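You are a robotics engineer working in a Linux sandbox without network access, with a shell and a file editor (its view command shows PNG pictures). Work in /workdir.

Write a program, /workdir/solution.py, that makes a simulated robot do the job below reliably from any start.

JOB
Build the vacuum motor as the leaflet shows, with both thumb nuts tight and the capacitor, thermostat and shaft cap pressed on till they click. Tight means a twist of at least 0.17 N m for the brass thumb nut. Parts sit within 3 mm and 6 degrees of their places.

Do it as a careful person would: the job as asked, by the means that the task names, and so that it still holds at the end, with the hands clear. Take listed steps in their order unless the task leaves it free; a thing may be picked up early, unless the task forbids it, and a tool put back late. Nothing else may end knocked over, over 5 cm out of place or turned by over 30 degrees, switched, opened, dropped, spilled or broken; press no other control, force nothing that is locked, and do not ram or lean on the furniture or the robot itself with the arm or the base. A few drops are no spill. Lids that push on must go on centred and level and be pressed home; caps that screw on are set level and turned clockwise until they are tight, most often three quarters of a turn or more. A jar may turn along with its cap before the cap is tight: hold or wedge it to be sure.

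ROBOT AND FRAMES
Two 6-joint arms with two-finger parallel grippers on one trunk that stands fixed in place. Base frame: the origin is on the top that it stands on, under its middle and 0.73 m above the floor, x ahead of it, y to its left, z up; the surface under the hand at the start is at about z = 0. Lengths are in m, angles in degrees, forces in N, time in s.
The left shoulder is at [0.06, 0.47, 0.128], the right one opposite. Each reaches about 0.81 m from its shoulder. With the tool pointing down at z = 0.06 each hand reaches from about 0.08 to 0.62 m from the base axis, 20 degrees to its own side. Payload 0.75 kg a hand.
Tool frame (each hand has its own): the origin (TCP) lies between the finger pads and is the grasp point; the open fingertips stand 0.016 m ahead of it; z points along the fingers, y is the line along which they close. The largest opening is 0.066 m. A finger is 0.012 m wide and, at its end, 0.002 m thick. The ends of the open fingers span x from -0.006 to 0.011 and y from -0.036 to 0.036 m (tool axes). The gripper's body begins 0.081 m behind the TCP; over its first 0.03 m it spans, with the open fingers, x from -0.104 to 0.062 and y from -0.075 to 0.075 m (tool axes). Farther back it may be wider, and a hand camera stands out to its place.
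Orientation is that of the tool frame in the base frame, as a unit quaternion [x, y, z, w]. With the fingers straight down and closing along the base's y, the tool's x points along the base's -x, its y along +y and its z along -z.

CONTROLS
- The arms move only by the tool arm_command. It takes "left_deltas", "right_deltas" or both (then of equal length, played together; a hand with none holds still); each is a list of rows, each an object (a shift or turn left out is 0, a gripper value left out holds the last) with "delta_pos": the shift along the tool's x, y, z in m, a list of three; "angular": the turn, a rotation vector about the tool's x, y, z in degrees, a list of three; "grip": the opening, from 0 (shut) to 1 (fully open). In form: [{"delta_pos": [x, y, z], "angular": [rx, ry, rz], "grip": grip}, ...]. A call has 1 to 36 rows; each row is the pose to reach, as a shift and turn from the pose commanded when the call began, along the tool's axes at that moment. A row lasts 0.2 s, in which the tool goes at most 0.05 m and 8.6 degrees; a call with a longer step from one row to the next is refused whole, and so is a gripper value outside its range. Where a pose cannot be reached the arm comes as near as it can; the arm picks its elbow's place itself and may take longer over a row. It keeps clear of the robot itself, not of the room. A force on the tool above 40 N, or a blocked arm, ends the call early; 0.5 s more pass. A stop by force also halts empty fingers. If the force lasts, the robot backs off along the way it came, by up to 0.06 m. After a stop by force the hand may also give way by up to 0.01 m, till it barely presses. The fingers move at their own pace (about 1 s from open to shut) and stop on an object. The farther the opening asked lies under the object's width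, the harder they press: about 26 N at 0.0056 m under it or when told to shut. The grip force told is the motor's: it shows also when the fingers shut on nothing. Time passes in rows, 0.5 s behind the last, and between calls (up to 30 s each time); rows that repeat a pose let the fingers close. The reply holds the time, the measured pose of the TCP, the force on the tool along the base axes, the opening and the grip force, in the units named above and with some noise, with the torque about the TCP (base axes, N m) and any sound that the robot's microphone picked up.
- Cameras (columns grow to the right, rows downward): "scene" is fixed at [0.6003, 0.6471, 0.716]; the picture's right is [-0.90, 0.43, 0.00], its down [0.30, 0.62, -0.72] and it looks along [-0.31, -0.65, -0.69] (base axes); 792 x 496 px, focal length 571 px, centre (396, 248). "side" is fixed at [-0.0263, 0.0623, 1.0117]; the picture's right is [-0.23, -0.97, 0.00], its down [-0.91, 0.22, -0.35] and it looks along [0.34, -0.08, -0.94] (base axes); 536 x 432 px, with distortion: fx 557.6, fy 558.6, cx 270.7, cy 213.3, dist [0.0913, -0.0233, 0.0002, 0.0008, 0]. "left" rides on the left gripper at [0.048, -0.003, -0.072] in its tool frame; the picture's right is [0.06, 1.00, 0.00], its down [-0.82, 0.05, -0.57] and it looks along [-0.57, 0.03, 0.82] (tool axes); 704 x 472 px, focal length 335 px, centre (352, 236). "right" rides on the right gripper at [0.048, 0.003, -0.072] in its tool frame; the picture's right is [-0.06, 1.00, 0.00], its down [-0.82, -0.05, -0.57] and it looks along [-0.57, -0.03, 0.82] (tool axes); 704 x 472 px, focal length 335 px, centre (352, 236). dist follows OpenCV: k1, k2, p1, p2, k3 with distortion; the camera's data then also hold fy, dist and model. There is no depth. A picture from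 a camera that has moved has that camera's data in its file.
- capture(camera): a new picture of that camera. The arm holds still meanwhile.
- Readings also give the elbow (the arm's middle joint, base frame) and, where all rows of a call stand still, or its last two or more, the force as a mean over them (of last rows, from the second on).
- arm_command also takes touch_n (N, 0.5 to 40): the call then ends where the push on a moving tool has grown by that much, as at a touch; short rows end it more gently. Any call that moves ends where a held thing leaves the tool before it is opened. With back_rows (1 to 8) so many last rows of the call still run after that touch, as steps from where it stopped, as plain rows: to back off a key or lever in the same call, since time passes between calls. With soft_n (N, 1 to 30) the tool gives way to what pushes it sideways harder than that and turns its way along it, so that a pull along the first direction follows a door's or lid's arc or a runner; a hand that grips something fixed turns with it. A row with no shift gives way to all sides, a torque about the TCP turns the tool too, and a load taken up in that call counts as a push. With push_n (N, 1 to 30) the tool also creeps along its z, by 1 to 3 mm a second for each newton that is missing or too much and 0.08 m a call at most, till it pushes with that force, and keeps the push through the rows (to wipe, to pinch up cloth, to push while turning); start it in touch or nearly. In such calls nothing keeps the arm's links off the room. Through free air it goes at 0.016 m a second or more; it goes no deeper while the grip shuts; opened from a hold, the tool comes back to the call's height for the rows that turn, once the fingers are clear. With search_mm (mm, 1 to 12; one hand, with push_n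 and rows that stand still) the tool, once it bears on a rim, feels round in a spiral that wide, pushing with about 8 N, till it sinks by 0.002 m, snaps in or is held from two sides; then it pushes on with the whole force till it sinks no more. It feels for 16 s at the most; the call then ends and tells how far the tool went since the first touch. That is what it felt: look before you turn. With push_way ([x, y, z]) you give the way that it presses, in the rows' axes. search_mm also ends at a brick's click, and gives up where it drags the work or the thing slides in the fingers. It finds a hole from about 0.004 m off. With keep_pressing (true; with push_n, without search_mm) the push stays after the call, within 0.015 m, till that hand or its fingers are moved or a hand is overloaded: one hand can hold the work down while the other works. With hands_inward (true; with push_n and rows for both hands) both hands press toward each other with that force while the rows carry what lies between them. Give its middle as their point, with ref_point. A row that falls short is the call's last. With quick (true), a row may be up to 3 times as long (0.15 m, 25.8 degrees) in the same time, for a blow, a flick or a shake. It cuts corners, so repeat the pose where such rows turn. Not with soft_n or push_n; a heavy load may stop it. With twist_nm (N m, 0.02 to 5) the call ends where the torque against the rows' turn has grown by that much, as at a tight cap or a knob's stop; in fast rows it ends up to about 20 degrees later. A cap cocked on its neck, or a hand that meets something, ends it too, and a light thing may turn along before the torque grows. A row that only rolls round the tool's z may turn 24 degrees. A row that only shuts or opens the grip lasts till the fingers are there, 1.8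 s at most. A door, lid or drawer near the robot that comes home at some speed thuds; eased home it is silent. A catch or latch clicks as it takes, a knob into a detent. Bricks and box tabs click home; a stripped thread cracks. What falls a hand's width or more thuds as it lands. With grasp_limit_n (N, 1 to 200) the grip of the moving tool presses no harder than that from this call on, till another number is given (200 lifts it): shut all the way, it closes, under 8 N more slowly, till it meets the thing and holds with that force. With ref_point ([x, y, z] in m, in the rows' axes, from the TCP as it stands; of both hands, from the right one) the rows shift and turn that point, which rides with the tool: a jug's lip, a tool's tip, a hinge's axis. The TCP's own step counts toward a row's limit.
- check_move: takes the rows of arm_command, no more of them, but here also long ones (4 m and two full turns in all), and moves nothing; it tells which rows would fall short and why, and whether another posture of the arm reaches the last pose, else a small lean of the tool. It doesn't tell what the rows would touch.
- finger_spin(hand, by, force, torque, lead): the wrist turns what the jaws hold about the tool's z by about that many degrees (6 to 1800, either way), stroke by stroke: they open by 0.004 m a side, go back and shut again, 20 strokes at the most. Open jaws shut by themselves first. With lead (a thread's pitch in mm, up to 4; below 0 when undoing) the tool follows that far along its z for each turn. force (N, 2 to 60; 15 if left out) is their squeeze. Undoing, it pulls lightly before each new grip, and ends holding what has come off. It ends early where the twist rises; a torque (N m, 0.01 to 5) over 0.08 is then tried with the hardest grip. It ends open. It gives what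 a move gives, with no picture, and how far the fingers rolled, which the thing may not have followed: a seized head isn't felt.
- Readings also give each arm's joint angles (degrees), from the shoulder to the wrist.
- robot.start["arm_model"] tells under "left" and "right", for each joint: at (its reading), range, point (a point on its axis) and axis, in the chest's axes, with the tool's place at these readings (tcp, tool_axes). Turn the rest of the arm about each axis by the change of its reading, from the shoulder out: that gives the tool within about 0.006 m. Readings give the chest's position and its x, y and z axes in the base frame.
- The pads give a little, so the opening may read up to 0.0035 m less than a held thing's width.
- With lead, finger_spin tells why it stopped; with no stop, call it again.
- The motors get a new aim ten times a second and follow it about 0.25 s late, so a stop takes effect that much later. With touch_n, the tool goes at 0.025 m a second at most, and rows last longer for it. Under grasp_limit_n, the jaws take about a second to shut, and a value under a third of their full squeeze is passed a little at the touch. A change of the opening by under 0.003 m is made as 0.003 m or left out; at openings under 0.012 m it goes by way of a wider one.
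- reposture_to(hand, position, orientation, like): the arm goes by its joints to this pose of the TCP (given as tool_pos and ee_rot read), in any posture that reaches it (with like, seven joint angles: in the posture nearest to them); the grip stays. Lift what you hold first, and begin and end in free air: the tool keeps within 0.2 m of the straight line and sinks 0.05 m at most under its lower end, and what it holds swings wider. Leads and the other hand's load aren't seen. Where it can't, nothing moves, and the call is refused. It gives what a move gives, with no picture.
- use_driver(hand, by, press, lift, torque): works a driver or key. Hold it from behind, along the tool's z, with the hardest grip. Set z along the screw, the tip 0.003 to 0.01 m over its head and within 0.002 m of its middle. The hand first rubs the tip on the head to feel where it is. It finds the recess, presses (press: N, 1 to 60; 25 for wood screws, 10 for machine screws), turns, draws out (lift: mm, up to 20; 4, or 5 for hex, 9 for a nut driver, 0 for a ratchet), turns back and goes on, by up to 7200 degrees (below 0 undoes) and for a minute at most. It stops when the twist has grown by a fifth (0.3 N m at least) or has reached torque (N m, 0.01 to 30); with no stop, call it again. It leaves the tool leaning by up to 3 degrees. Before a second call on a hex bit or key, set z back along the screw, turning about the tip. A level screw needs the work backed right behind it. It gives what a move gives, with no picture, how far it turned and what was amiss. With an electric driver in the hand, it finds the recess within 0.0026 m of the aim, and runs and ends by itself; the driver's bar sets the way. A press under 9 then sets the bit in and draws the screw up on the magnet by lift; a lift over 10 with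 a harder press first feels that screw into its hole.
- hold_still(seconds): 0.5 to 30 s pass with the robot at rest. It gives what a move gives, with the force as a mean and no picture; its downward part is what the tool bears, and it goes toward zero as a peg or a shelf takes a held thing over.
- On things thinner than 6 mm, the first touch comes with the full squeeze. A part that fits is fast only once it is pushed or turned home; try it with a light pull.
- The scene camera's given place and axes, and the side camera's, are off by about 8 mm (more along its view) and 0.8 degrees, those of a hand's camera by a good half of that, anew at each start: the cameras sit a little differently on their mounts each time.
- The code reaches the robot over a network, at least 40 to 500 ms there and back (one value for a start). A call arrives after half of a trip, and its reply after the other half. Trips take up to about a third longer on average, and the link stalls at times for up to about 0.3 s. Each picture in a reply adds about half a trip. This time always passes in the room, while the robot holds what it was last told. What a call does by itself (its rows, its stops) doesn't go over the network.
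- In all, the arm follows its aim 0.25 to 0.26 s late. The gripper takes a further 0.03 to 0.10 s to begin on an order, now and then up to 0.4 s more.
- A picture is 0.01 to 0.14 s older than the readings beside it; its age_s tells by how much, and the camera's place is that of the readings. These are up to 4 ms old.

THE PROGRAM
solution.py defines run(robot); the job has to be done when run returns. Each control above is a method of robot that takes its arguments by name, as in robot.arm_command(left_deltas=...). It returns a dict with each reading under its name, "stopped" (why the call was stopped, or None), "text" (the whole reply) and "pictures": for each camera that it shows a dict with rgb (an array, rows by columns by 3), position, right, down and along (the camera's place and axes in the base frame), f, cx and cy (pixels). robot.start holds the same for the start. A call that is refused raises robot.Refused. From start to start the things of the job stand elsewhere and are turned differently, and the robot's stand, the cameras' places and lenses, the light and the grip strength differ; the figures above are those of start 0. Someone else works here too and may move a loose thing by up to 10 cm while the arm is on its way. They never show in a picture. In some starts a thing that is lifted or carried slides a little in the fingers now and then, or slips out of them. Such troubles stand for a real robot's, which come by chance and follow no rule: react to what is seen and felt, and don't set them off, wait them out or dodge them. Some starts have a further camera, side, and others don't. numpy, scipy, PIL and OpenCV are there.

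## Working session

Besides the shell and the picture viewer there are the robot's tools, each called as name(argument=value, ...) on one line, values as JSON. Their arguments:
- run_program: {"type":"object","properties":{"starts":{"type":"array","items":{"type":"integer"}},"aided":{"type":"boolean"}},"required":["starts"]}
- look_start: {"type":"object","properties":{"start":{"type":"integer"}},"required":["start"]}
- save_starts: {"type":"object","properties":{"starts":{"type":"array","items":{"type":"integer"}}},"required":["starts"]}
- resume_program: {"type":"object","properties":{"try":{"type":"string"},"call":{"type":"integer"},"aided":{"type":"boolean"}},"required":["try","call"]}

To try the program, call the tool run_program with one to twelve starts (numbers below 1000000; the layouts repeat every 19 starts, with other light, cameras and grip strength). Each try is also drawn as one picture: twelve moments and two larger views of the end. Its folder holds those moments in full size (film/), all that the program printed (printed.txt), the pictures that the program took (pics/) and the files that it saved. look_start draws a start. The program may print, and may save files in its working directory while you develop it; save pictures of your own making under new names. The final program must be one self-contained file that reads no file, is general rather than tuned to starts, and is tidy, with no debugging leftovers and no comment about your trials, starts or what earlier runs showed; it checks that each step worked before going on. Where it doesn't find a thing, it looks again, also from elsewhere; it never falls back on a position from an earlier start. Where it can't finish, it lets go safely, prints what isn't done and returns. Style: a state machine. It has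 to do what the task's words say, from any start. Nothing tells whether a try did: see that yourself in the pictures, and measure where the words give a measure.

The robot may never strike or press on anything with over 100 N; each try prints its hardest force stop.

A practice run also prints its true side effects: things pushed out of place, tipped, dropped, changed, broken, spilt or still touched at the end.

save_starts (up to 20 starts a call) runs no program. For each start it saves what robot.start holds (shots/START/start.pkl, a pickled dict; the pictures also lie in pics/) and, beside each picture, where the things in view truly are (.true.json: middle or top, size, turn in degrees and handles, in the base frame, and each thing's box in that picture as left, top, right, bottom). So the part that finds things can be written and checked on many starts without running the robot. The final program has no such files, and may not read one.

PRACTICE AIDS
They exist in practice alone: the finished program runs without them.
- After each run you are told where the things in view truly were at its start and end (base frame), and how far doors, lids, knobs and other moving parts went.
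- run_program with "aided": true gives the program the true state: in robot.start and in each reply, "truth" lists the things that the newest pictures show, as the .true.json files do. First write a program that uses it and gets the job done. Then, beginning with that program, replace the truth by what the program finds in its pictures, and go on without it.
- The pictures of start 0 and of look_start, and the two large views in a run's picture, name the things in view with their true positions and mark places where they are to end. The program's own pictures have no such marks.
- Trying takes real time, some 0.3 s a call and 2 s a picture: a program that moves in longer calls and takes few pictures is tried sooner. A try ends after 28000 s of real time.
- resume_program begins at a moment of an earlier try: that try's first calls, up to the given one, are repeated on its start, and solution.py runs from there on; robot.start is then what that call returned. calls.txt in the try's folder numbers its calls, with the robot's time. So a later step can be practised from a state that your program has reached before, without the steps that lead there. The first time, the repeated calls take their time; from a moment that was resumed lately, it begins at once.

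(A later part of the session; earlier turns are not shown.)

View /workdir/v/a.png

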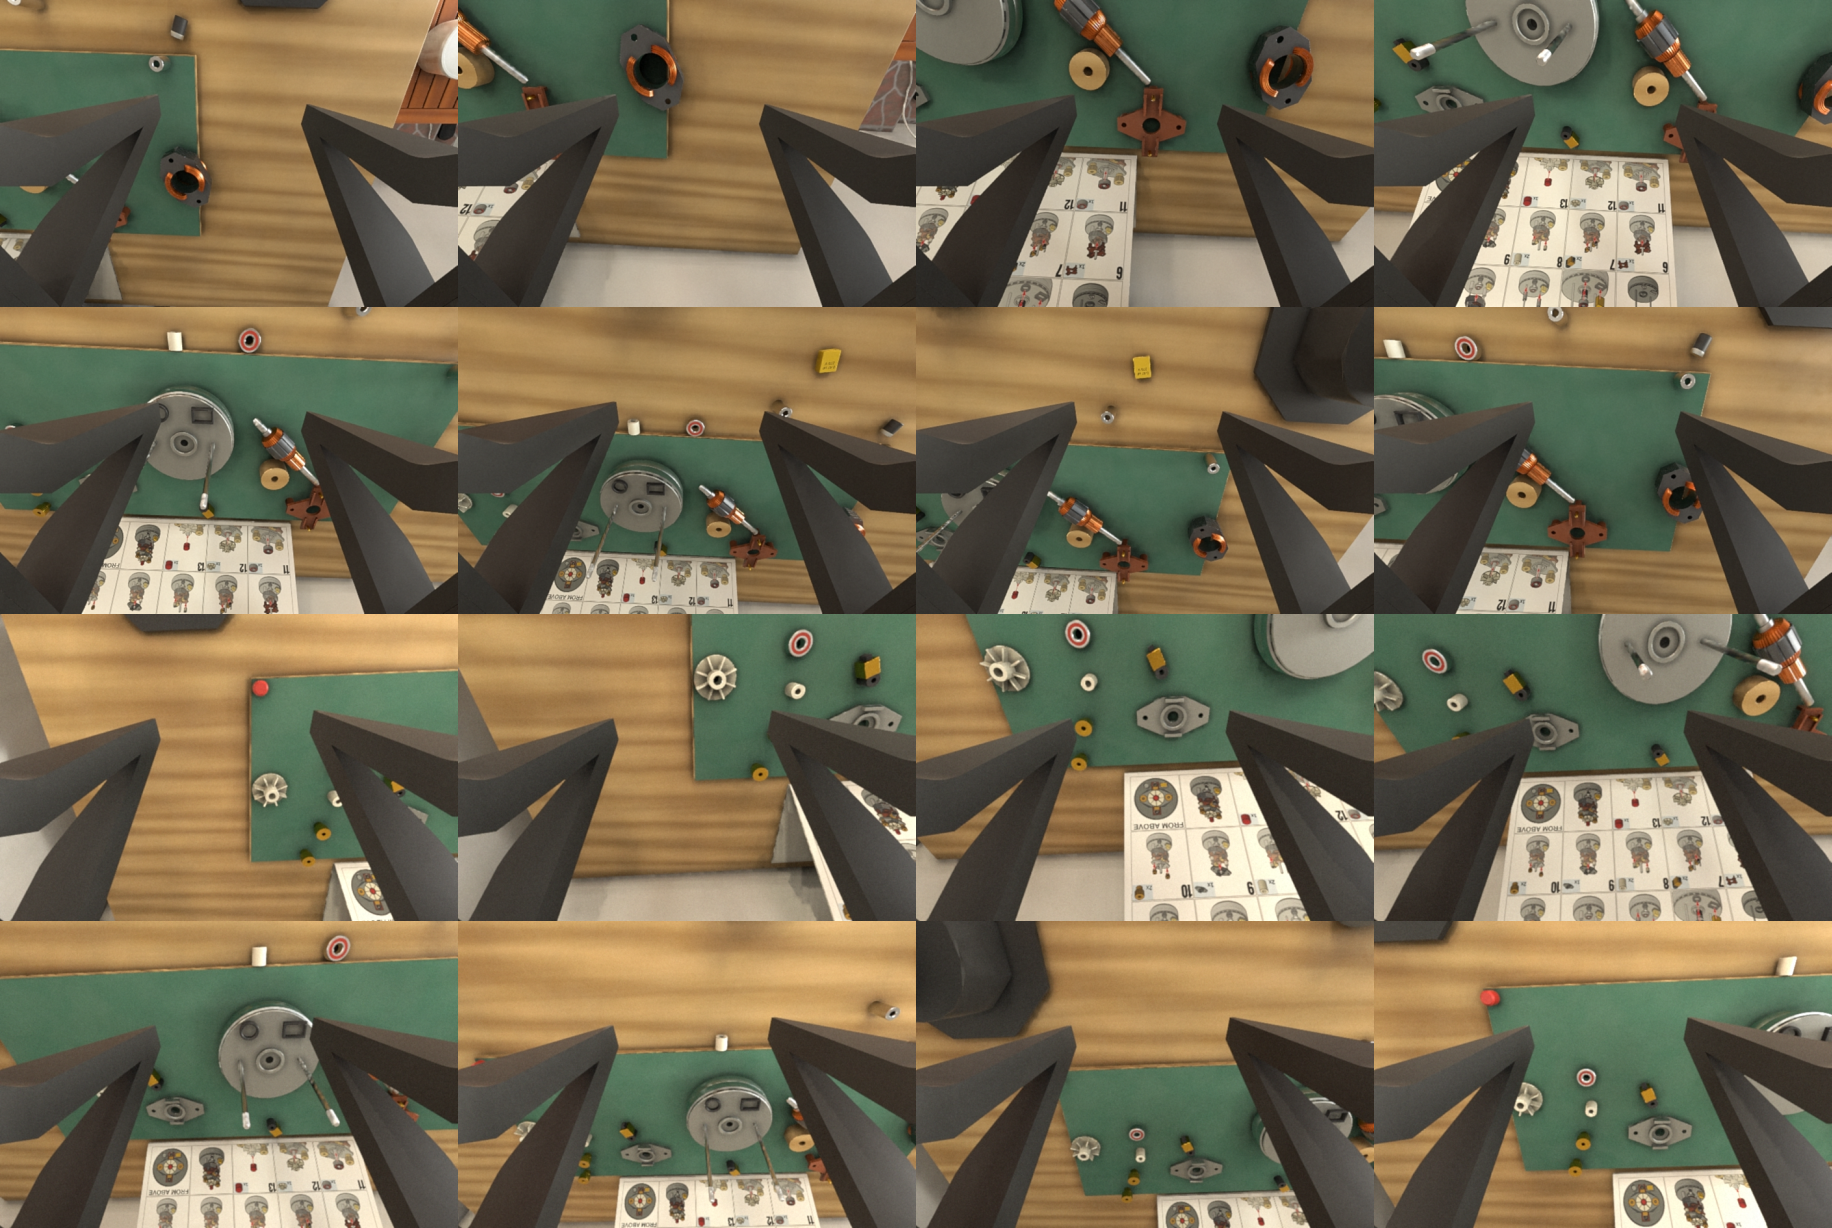

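```bash
cd /workdir && ls && cat build.sh && wc -l src/*.py && cat src/10_geom.py src/20_shape.py
```

```text
__pycache__
an1.py
build.sh
cal1.pkl
dev.py
exp.py
kin.py
meas.py
pics
runs
shots
solution.py
src
start0
t1.py
t2.py
t3.py
t4.py
t5.py
t6.py
t7.py
v
#!/bin/bash
# build.sh [extra files]: concatenates src and extras into solution.py
cd /workdir; cat src/*.py "$@" > solution.py; python3 -m py_compile solution.py && wc -l solution.py
   79 src/10_geom.py
  194 src/20_shape.py
   62 src/30_parts.py
  180 src/40_see.py
  223 src/50_arm.py
  738 total
import math

import cv2
import numpy as np
from scipy.optimize import linear_sum_assignment
from scipy.spatial import ConvexHull
from scipy.spatial.transform import Rotation

MM = 0.001
X, Y, Z = np.eye(3)


# ---------------------------------------------------------------- poses

def turn(vector):
    """Rotation matrix of a rotation vector in radians."""
    return cv2.Rodrigues(np.asarray(vector, float))[0]


def turn_vector(rotation):
    return Rotation.from_matrix(rotation).as_rotvec()


def about(axis, degrees):
    return turn(np.asarray(axis, float) * math.radians(degrees))


def pose(rotation=np.eye(3), position=(0, 0, 0)):
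    result = np.eye(4)
    result[:3, :3], result[:3, 3] = rotation, position
    return result


def shift(x=0.0, y=0.0, z=0.0):
    return pose(position=(x, y, z))


def inverse(frame):
    return pose(frame[:3, :3].T, -frame[:3, :3].T @ frame[:3, 3])


def apply(frame, points):
    return np.asarray(points) @ frame[:3, :3].T + frame[:3, 3]


def unit(vector):
    return vector / (np.linalg.norm(vector, axis=-1, keepdims=True) + 1e-12)


def angle_between(a, b):
    return math.degrees(math.acos(np.clip(unit(a) @ unit(b), -1, 1)))


def swing(a, b):
    """The shortest rotation that takes direction a to direction b."""
    axis = np.cross(a, b)
    if np.linalg.norm(axis) < 1e-9:
        axis = np.cross(a, X if abs(unit(a)[0]) < 0.9 else Y)
    return about(unit(axis), angle_between(a, b))


def nudge(frame, step):
    """The frame shifted by step[:3] and turned about its own origin by step[3:]."""
    return pose(turn(step[3:]) @ frame[:3, :3], frame[:3, 3] + step[:3])


def gap(start, goal):
    """The step that nudges start onto goal."""
    return np.r_[goal[:3, 3] - start[:3, 3], turn_vector(goal[:3, :3] @ start[:3, :3].T)]


def wrap(degrees, period=360):
    return (degrees + period / 2) % period - period / 2


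def heading(vector):
    return math.degrees(math.atan2(vector[1], vector[0]))


# ---------------------------------------------------------------- shapes

class Solid:
    """A convex body along z with round holes through it; it is given in millimetres."""

    def __init__(self, low, high, paint, side=None, radius=None, at=(0, 0), outline=None, holes=(), taper=None):
        self.low, self.high = low * MM, high * MM
        self.paint, self.side = paint, side or paint
        self.holes = np.array(holes, float).reshape(-1, 3) * MM
        self.round = outline is None
        if self.round:
            self.at = np.array(at, float) * MM
            self.radii = np.array([radius, taper or radius]) * MM
        else:
            self.outline = np.array(outline, float) * MM
            along = unit(np.roll(self.outline, -1, 0) - self.outline)
            self.normals = np.c_[along[:, 1], -along[:, 0]]
            self.offsets = (self.normals * self.outline).sum(1)

    def contains(self, points):
        flat = points[:, :2]
        inside = (points[:, 2] > self.low) & (points[:, 2] < self.high)
        if self.round:
            inside &= np.linalg.norm(flat - self.at, axis=1) < np.interp(points[:, 2], (self.low, self.high), self.radii)
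        else:
            inside &= (flat @ self.normals.T < self.offsets).all(1)
        for x, y, radius in self.holes:
            inside &= np.hypot(flat[:, 0] - x, flat[:, 1] - y) > radius
        return inside

    def passage(self, points, rays):
        """How far each unit ray from a point runs through the body."""
        def in_circle(centre, radius):
            offset = points[:, :2] - centre
            a = (rays[:, :2] ** 2).sum(1) + 1e-12
            b = (offset * rays[:, :2]).sum(1)
            root = np.sqrt(np.maximum(b * b - a * ((offset ** 2).sum(1) - radius ** 2), 0))
            return (-b - root) / a, (-b + root) / a

        ends = (np.array([[self.low], [self.high]]) - points[:, 2]) / (rays[:, 2] + 1e-12)
        enter, leave = np.maximum(ends.min(0), 0), ends.max(0)
        if self.round:
            near, far = in_circle(self.at, self.radii.min() - 0.1 * MM)
        else:
            slope = rays[:, :2] @ self.normals.T + 1e-12
            hit = (self.offsets - 0.1 * MM - points[:, :2] @ self.normals.T) / slope
            near, far = np.where(slope < 0, hit, -1).max(1), np.where(slope > 0, hit, 1).min(1)
        enter, leave = np.maximum(enter, near), np.minimum(leave, far)
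        length = leave - enter
        for x, y, radius in self.holes:
            near, far = in_circle((x, y), radius + 0.1 * MM)
            length = length - np.maximum(np.minimum(leave, far) - np.maximum(enter, near), 0)
        return length

    def rim(self, level, step):
        """Points and outward normals round the outside, at a level from 0 (bottom) to 1 (top)."""
        height = self.low + level * (self.high - self.low)
        if self.round:
            return circle(self.at, np.interp(level, (0, 1), self.radii), height, step)
        points, normals = [], []
        for start, end, normal in zip(self.outline, np.roll(self.outline, -1, 0), self.normals):
            for share in spread(np.linalg.norm(end - start), step):
                points.append([*(start + share * (end - start)), height])
                normals.append([*normal, 0])
        return np.array(points), np.array(normals)


def spread(length, step):
    count = max(1, round(length / step))
    return (np.arange(count) + 0.5) / count


def circle(centre, radius, height, step):
    angles = 2 * np.pi * spread(max(2 * np.pi * radius, 14 * step), step)
    normals = np.c_[np.cos(angles), np.sin(angles), 0 * angles]
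    return normals * radius + [*centre, height], normals


def disc(diameter, low, high, paint, side=None, bore=0, at=(0, 0), top=None):
    holes = [(*at, bore / 2)] if bore else []
    return Solid(low, high, paint, side, radius=diameter / 2, at=at, holes=holes, taper=top and top / 2)


def block(xs, ys, low, high, paint, side=None, holes=()):
    outline = [(xs[0], ys[0]), (xs[1], ys[0]), (xs[1], ys[1]), (xs[0], ys[1])]
    return Solid(low, high, paint, side, outline=outline, holes=holes)


def plate(corners, low, high, paint, side=None, holes=()):
    """A plate that is the same in all four quadrants; corners lists those of the first."""
    half = list(corners) + [(-x, y) for x, y in reversed(corners) if x]
    return Solid(low, high, paint, side, outline=half + [(-x, -y) for x, y in half], holes=holes)


class Shape:
    """Solids joined into one thing, with samples of its edges and of its painted faces."""

    def __init__(self, *solids, step=1.5):
        self.solids, self.step = solids, step * MM
        self.edges, self.tangents = self._sample_edges()
        self.faces, self.normals, self.paints = self._sample_faces()
        rims = np.vstack([solid.rim(level, self.step)[0] for solid in solids for level in (0, 1)])
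        self.hull = np.vstack([rims, self.faces])
        self.box = np.array([rims.min(0), rims.max(0)])
        self.centre = self.box.mean(0)
        self.radius = np.linalg.norm(rims - self.centre, axis=1).max()

    def contains(self, points, solids=None):
        inside = np.zeros(len(points), bool)
        for solid in self.solids if solids is None else solids:
            inside |= solid.contains(points)
        return inside

    def hides(self, points, eye):
        rays = unit(eye - points)
        hidden = np.zeros(len(points), bool)
        for solid in self.solids:
            hidden |= solid.passage(points, rays) > 0.4 * MM
        return hidden

    def _sample_edges(self):
        points, tangents = [], []
        for solid in self.solids:
            alike = [other for other in self.solids if other is not solid and other.paint == solid.paint]
            for level, up in ((0, -Z), (1, Z)):
                rims = [solid.rim(level, self.step)]
                for x, y, radius in solid.holes:
                    rim, normals = circle((x, y), radius, solid.high if level else solid.low, self.step)
                    rims.append((rim, -normals))
                for rim, normals in rims:
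                    beside = self.contains(rim + 0.3 * MM * (normals - up), alike)
                    beyond = self.contains(rim + 0.3 * MM * (up - normals), alike)
                    across = self.contains(rim + 0.3 * MM * (up + normals), alike)
                    crease = ~beside & ~beyond | (beside ^ beyond) & across
                    points.append(rim[crease])
                    tangents.append(np.cross(Z, normals[crease]))
            if not solid.round:
                heights = solid.low + spread(solid.high - solid.low, self.step) * (solid.high - solid.low)
                line = np.array([[*corner, height] for corner in solid.outline for height in heights])
                points.append(line)
                tangents.append(np.tile(Z, (len(line), 1)))
        return np.vstack(points), np.vstack(tangents)

    def _sample_faces(self):
        points, normals, paints = [], [], []
        step = 1.3 * self.step
        for solid in self.solids:
            for level in spread(solid.high - solid.low, step):
                rim, outward = solid.rim(level, step)
                points.append(rim), normals.append(outward), paints.extend([solid.side] * len(rim))
            for level, up in ((0, -Z), (1, Z)):
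                rim = solid.rim(level, step)[0]
                low, size = rim.min(0), np.ptp(rim, axis=0)
                grid = low + size * [[u, v, 0] for u in spread(size[0], step) for v in spread(size[1], step)]
                for aside in (X, -X, Y, -Y):
                    grid = grid[solid.contains(grid - 0.05 * MM * up + 0.5 * MM * aside)]
                points.append(grid), normals.append(np.tile(up, (len(grid), 1))), paints.extend([solid.paint] * len(grid))
        points, normals = np.vstack(points), np.vstack(normals)
        bare = ~self.contains(points + 0.3 * MM * normals)
        return points[bare], normals[bare], np.array(paints)[bare]

    def outline(self, eye):
        """All edge samples as seen from the eye, those where round sides turn away included."""
        points, tangents = [self.edges], [self.tangents]
        for solid in self.solids:
            if solid.round and np.linalg.norm(eye[:2] - solid.at) > 1.05 * solid.radii.max():
                toward = eye[:2] - solid.at
                aside = math.acos(solid.radii.mean() / np.linalg.norm(toward))
                for sign in (-1, 1):
                    angle = math.atan2(toward[1], toward[0]) + sign * aside
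                    ends = [[*(solid.at + radius * np.array([math.cos(angle), math.sin(angle)])), height]
                            for radius, height in zip(solid.radii, (solid.low, solid.high))]
                    along = np.subtract(ends[1], ends[0])
                    line = ends[0] + spread(solid.high - solid.low, self.step)[:, None] * along
                    points.append(line)
                    tangents.append(np.tile(unit(along), (len(line), 1)))
        return np.vstack(points), np.vstack(tangents)


class Wire:
    """Straight edges, given in millimetres, that hide nothing."""

    centre, radius = np.zeros(3), 0.0

    def __init__(self, *lines, step=1.0):
        lines = np.array(lines, float) * MM
        self.edges = np.vstack([a + spread(np.linalg.norm(b - a), step * MM)[:, None] * (b - a) for a, b in lines])
        self.tangents = np.vstack([np.tile(unit(b - a), (len(spread(np.linalg.norm(b - a), step * MM)), 1))
                                   for a, b in lines])

    def outline(self, eye):
        return self.edges, self.tangents
```

```bash
cd /workdir && cat src/30_parts.py src/40_see.py
```

```text
# ---------------------------------------------------------------- the parts, measured in millimetres

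STUD, PIN, DECK = 38, 42.5, 42
STUD_HOLES = [(-STUD, 0, 3.4), (STUD, 0, 3.4)]


def frame_of_blocks(x, y, width, depth, wall, low, high, paint):
    left, right, near, far = x - width / 2, x + width / 2, y - depth / 2, y + depth / 2
    return [block(xs, ys, low, high, paint) for xs, ys in (
        ((left, right), (near, near + wall)), ((left, right), (far - wall, far)),
        ((left, left + wall), (near, far)), ((right - wall, right), (near, far)))]


def windings(low, high):
    pieces = []
    for middle in (90, 270):
        angles = np.radians(middle + np.linspace(-55, 55, 5))
        for a, b in zip(angles, angles[1:]):
            corners = [(r * math.cos(t), r * math.sin(t)) for r, t in ((20.8, a), (27.8, a), (27.8, b), (20.8, b))]
            pieces.append(Solid(low, high, "copper", outline=corners))
    return pieces


def span(sign, a, b):
    return sorted((sign * a, sign * b))


SIDES = (-1, 1)
HOUSING = Shape(
    disc(128, 36, DECK, "grey", "steel", bore=9.7), disc(132, 8, 36, "steel"),
    disc(35.8, DECK, DECK + 4.8, "grey", bore=26.8),
    disc(22.7, DECK, DECK + 5.7, "black", bore=16.6, at=(27, -42)),
    *frame_of_blocks(-26, -41, 26.3, 19.3, 2.8, DECK, DECK + 5.8, "black"),
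    *[disc(5.2, DECK, 157, "steel", at=(s * STUD, 0)) for s in SIDES], step=2)
THERMOSTAT = Shape(disc(15.6, 0, 17, "black"), disc(15.6, 17, 22, "steel"), step=1)
CAPACITOR = Shape(block((-10, 10), (-6.5, 6.5), 0, 22, "yellow"), step=1)
BEARING = Shape(disc(26, 0, 11.8, "steel", bore=21), disc(21, 0.1, 11.7, "red", bore=15),
                disc(15, 0, 11.8, "steel", bore=9.6), step=1)
SPACER = Shape(disc(16, 0, 32, "steel", bore=6.5), step=1)
COIL = Shape(plate([(46, 11), (24.7, 27.7)], 6.5, 29.5, "iron", holes=STUD_HOLES + [(0, 0, 19.5)]),
             *windings(0, 6.5), *windings(29.5, 36))
ARMATURE = Shape(
    disc(9, 0, 22, "steel"), disc(13, 22, 29, "steel"), disc(25, 29, 39, "copper", top=31), disc(35.6, 39, 67, "iron"),
    disc(32.5, 67, 80.6, "copper", top=26), disc(22.3, 80.6, 105.7, "copper"), disc(9, 105.7, 160, "steel"))
PLATE = Shape(
    plate([(47, 9), (14, 24.1)], 15, 20, "brown", holes=STUD_HOLES + [(0, 0, 12.75)]),
    *[block((-12.1, 12.1), span(s, 20, 52), 15, 20, "brown") for s in SIDES],
    *[block(span(t, 8.5, 11.7), span(s, 16.2, 46), 20, 24.4, "brown") for s in SIDES for t in SIDES],
    *[disc(3.8, 20, 34, "brass", at=(0, s * PIN)) for s in SIDES],
    *[disc(16, 0, 15, "brown", at=(s * STUD, 0), bore=6.8) for s in SIDES])
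BRUSH = Shape(disc(16, 0, 17.8, "black", bore=5.5), block((-8, 8), (-24.5, -6), 0, 18, "brass"),
              block((-3.2, 3.2), (-29, -24.5), 3, 14, "black"), step=1)
NYLON = Shape(disc(16, 0, 18.6, "white", bore=6.4), step=1)
BRACKET = Shape(
    plate([(49, 10.1), (15, 26.7)], 0, 5.7, "grey", holes=STUD_HOLES + [(0, 0, 7.6)]),
    disc(35.8, 5.7, 10.4, "grey", bore=26.5), *[block((-12, 12), span(s, 21.9, 26.7), 5.7, 13.6, "grey") for s in SIDES])
NUT = Shape(disc(22, 10, 22, "brass", bore=5.8), disc(14.4, 0, 10, "brass", bore=5.8), step=1)
FAN = Shape(disc(50, 0, 2.5, "white", bore=10), disc(20, 2.5, 24, "white", bore=10.5))
CAP = Shape(disc(16, 0, 18, "red"), step=1)
STAND = Shape(disc(40, 0, 26, "wood", bore=10))


# ---------------------------------------------------------------- pictures

class Picture:
    """A hand camera's picture. Poses that its methods take and give are in the camera's frame."""

    def __init__(self, data):
        self.rgb = np.asarray(data["rgb"])[..., :3]
        self.focal, self.middle = data["f"], np.array([data["cx"], data["cy"]]) - 0.5
        axes = Rotation.from_matrix(np.c_[data["right"], data["down"], data["along"]]).as_matrix()
        self.read = pose(axes, data["position"])
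        self.tone = np.log(cv2.GaussianBlur(self.rgb.astype(np.float32), (0, 0), 0.7) + 25)
        self.free = np.ones(self.rgb.shape[:2], np.uint8)
        across = cv2.Sobel(self.tone, -1, 1, 0, scale=1 / 8)
        down = cv2.Sobel(self.tone, -1, 0, 1, scale=1 / 8)
        self.slopes = np.dstack([(across * across).mean(2), (across * down).mean(2), (down * down).mean(2)])

    def project(self, points):
        return points[..., :2] / np.maximum(points[..., 2:], 0.005) * self.focal + self.middle

    def rays(self, pixels):
        flat = (np.asarray(pixels, float) - self.middle) / self.focal
        return np.concatenate([flat, np.ones_like(flat[..., :1])], -1)

    @staticmethod
    def sample(layer, pixels, smooth=cv2.INTER_LINEAR):
        flat = pixels.reshape(-1, 2).astype(np.float32)
        padded = np.vstack([flat, np.zeros((-len(flat) % 512 + 512, 2), np.float32)])
        values = cv2.remap(layer, padded.reshape(-1, 512, 2), None, smooth, borderMode=cv2.BORDER_CONSTANT)
        return values.reshape(-1, *layer.shape[2:])[:len(flat)].reshape(*pixels.shape[:-1], *layer.shape[2:])

    def in_view(self, pixels):
        size = np.array(self.free.shape[::-1])
        inside = ((pixels > 3) & (pixels < size - 4)).all(-1)
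        return inside & (self.sample(self.free, pixels, cv2.INTER_NEAREST) > 0)

    def across(self, points, tangents):
        """Unit normals, in the picture, of edges through the points."""
        along = unit(self.project(points + 0.1 * MM * tangents) - self.project(points))
        return np.stack([-along[..., 1], along[..., 0]], -1)

    def contrast(self, pixels, normals):
        """From 0 to 1: how clear an edge with that normal is at each pixel."""
        xx, xy, yy = np.moveaxis(self.sample(self.slopes, pixels), -1, 0)
        u, v = normals[..., 0], normals[..., 1]
        square = xx * u * u + 2 * xy * u * v + yy * v * v
        return np.maximum(2 * square - xx - yy, 0) / (xx + yy + CLEAR_EDGE ** 2)


CLEAR_EDGE = 0.035


def hidden(points, bodies):
    """Which points (camera frame) lie behind one of the bodies, given as (shape, pose)."""
    covered = np.zeros(len(points), bool)
    for shape, frame in bodies:
        centre, rays = apply(frame, shape.centre), unit(points)
        near = ~covered & (np.linalg.norm(np.cross(rays, centre), axis=1) < shape.radius)
        if near.any():
            back = inverse(frame)
            covered[near] = shape.hides(apply(back, points[near]), back[:3, 3])
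    return covered


def visible_edges(picture, members, frame, screens=(), limit=700):
    """The edge samples in sight of rigidly joined (shape, place) members, in their common frame."""
    points, tangents = [], []
    for shape, place in members:
        edge, along = shape.outline(inverse(frame @ place)[:3, 3])
        points.append(apply(place, edge)), tangents.append(along @ place[:3, :3].T)
    points, tangents = np.vstack(points), np.vstack(tangents)
    seen = apply(frame, points)
    keep = (seen[:, 2] > 0.02) & (np.linalg.norm(np.cross(tangents @ frame[:3, :3].T, unit(seen)), axis=1) > 0.3)
    keep[keep] = ~hidden(seen[keep], [(shape, frame @ place) for shape, place in members] + list(screens))
    index = np.flatnonzero(keep)
    index = index[np.linspace(0, len(index) - 1, min(limit, len(index))).astype(int)]
    return points[index], tangents[index]


def edge_scores(picture, points, tangents, frames):
    """For each pose, the mean contrast along the edges and the share of them that is in view."""
    frames = np.asarray(frames)
    seen = points @ frames[:, :3, :3].transpose(0, 2, 1) + frames[:, None, :3, 3]
    pixels = picture.project(seen)
    normals = picture.across(seen, tangents @ frames[:, :3, :3].transpose(0, 2, 1))
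    shown = picture.in_view(pixels)
    return (picture.contrast(pixels, normals) * shown).sum(1) / (shown.sum(1) + 10), shown.sum(1) / max(len(points), 1)


def best_slide(picture, points, tangents, frame, reach, step=1.5):
    """The shift in pixels, up to reach, that lays the edges best on those of the picture."""
    seen = apply(frame, points)
    pixels, normals = picture.project(seen), picture.across(seen, tangents @ frame[:3, :3].T)
    line = np.arange(-(reach // step), reach // step + 1) * step
    slides = np.stack(np.meshgrid(line, line), -1).reshape(-1, 2)
    every = max(1, len(pixels) * len(slides) // 400000)
    moved = pixels[::every] + slides[:, None]
    shown = picture.in_view(moved)
    scores = (picture.contrast(moved, normals[::every]) * shown).sum(1) / (shown.sum(1) + 0.15 * shown.shape[1] + 5)
    return slides[np.argmax(scores * (1 - 0.1 * (slides ** 2).sum(1) / reach ** 2))]


def edge_pulls(picture, points, tangents, frame, reach):
    """For each edge sample: the way in pixels to the nearest clear edge, its weight, and its rate with a nudge."""
    seen = apply(frame, points)
    pixels, normals = picture.project(seen), picture.across(seen, tangents @ frame[:3, :3].T)
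    offsets = np.arange(-2 * reach - 2, 2 * reach + 3) / 2
    along = normals[:, ::-1] * [-1, 1]
    lines = pixels[:, None] + offsets[None, :, None] * normals[:, None]
    profile = sum(picture.sample(picture.tone, lines + k * along[:, None]) for k in (-1.2, 0, 1.2)) / 3
    slope = np.sqrt(((profile[:, 2:] - profile[:, :-2]) ** 2).mean(2))
    before, here, after = slope[:, :-2], slope[:, 1:-1], slope[:, 2:]
    offsets = offsets[2:-2]
    clear = here ** 2 / (here ** 2 + CLEAR_EDGE ** 2) * ((here >= before) & (here > after))
    rows, best = np.arange(len(points)), np.argmax(clear * np.exp(-0.7 * (offsets / reach) ** 2), 1)
    fine = 0.25 * (before - after)[rows, best] / np.minimum((before - 2 * here + after)[rows, best], -1e-6)
    pull = offsets[best] + np.clip(fine, -0.5, 0.5)
    weight = clear[rows, best] * picture.in_view(pixels) * picture.in_view(pixels + pull[:, None] * normals)
    depth = seen[:, 2:]
    rate = np.c_[normals, -(normals * seen[:, :2]).sum(1, keepdims=True) / depth] * picture.focal / depth
    return pull, weight, np.c_[rate, np.cross(seen - frame[:3, 3], rate)]


def certainty(shifts, turns, axes=np.eye(3)):
    """The information matrix of a nudge known to so many millimetres and degrees along the axes."""
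    spreads = np.r_[np.broadcast_to(shifts, 3) * MM, np.radians(np.broadcast_to(turns, 3))]
    both = np.kron(np.eye(2), axes)
    return both @ np.diag(spreads ** -2.0) @ both.T


class Fit:
    """A pose found in a picture: score tells how well the edges agree, shown how much of them is in view."""

    def __init__(self, frame, information, score, shown):
        self.frame, self.information, self.score, self.shown = frame, information, score, shown


def settle(picture, points, tangents, frame, expected, prior, reaches):
    for reach in reaches:
        pull, weight, rate = edge_pulls(picture, points, tangents, frame, reach)
        offset, step = gap(frame, expected), np.zeros(6)
        for _ in range(3):
            trust = weight / (1 + ((pull - rate @ step) / (0.35 * reach)) ** 2) ** 2 / max(2.0, len(points) / 120)
            information = rate.T @ (rate * trust[:, None]) + prior
            step = np.linalg.solve(information, rate.T @ (trust * pull) + prior @ offset)
        frame = nudge(frame, step)
    score, shown = edge_scores(picture, points, tangents, [frame])
    return Fit(frame, information, score[0], shown[0])


def fit(picture, members, expected, prior, screens=(), slide=0, start=None, tries=0, reaches=(4, 3, 2)):
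    """Lays the members' edges on those of the picture, held near the expected pose by the prior.

    slide is how many pixels off the start may be; tries is the number of jolts out of a false rest.
    """
    def merit(found):
        offset = gap(found.frame, expected)
        return found.score - 0.002 * offset @ prior @ offset

    frame = expected if start is None else start
    points, tangents = visible_edges(picture, members, frame, screens, 360)
    if len(points) >= 12 and slide:
        spot = picture.project(apply(frame, points).mean(0))
        moved = picture.rays(spot + best_slide(picture, points, tangents, frame, slide))
        frame = pose(swing(picture.rays(spot), moved)) @ frame
        points, tangents = visible_edges(picture, members, frame, screens, 360)
    if len(points) < 12:
        return Fit(frame, prior, 0.0, 0.0)
    best = settle(picture, points, tangents, frame, expected, prior, reaches)
    chance = np.random.default_rng(0)
    for _ in range(tries):
        jolt = np.linalg.cholesky(np.linalg.inv(best.information + prior * 30)) @ chance.normal(size=6)
        rate = edge_pulls(picture, points[::8], tangents[::8], best.frame, 1)[2]
        jolt *= chance.uniform(1.5, 3.5) / np.sqrt(np.mean((rate @ jolt) ** 2))
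        best = max(best, settle(picture, points, tangents, nudge(best.frame, jolt), expected, prior, (3, 2, 2)), key=merit)
    points, tangents = visible_edges(picture, members, best.frame, screens)
    if len(points) < 12:
        return Fit(frame, prior, 0.0, 0.0)
    return settle(picture, points, tangents, best.frame, expected, prior, (2, 1.5))
```

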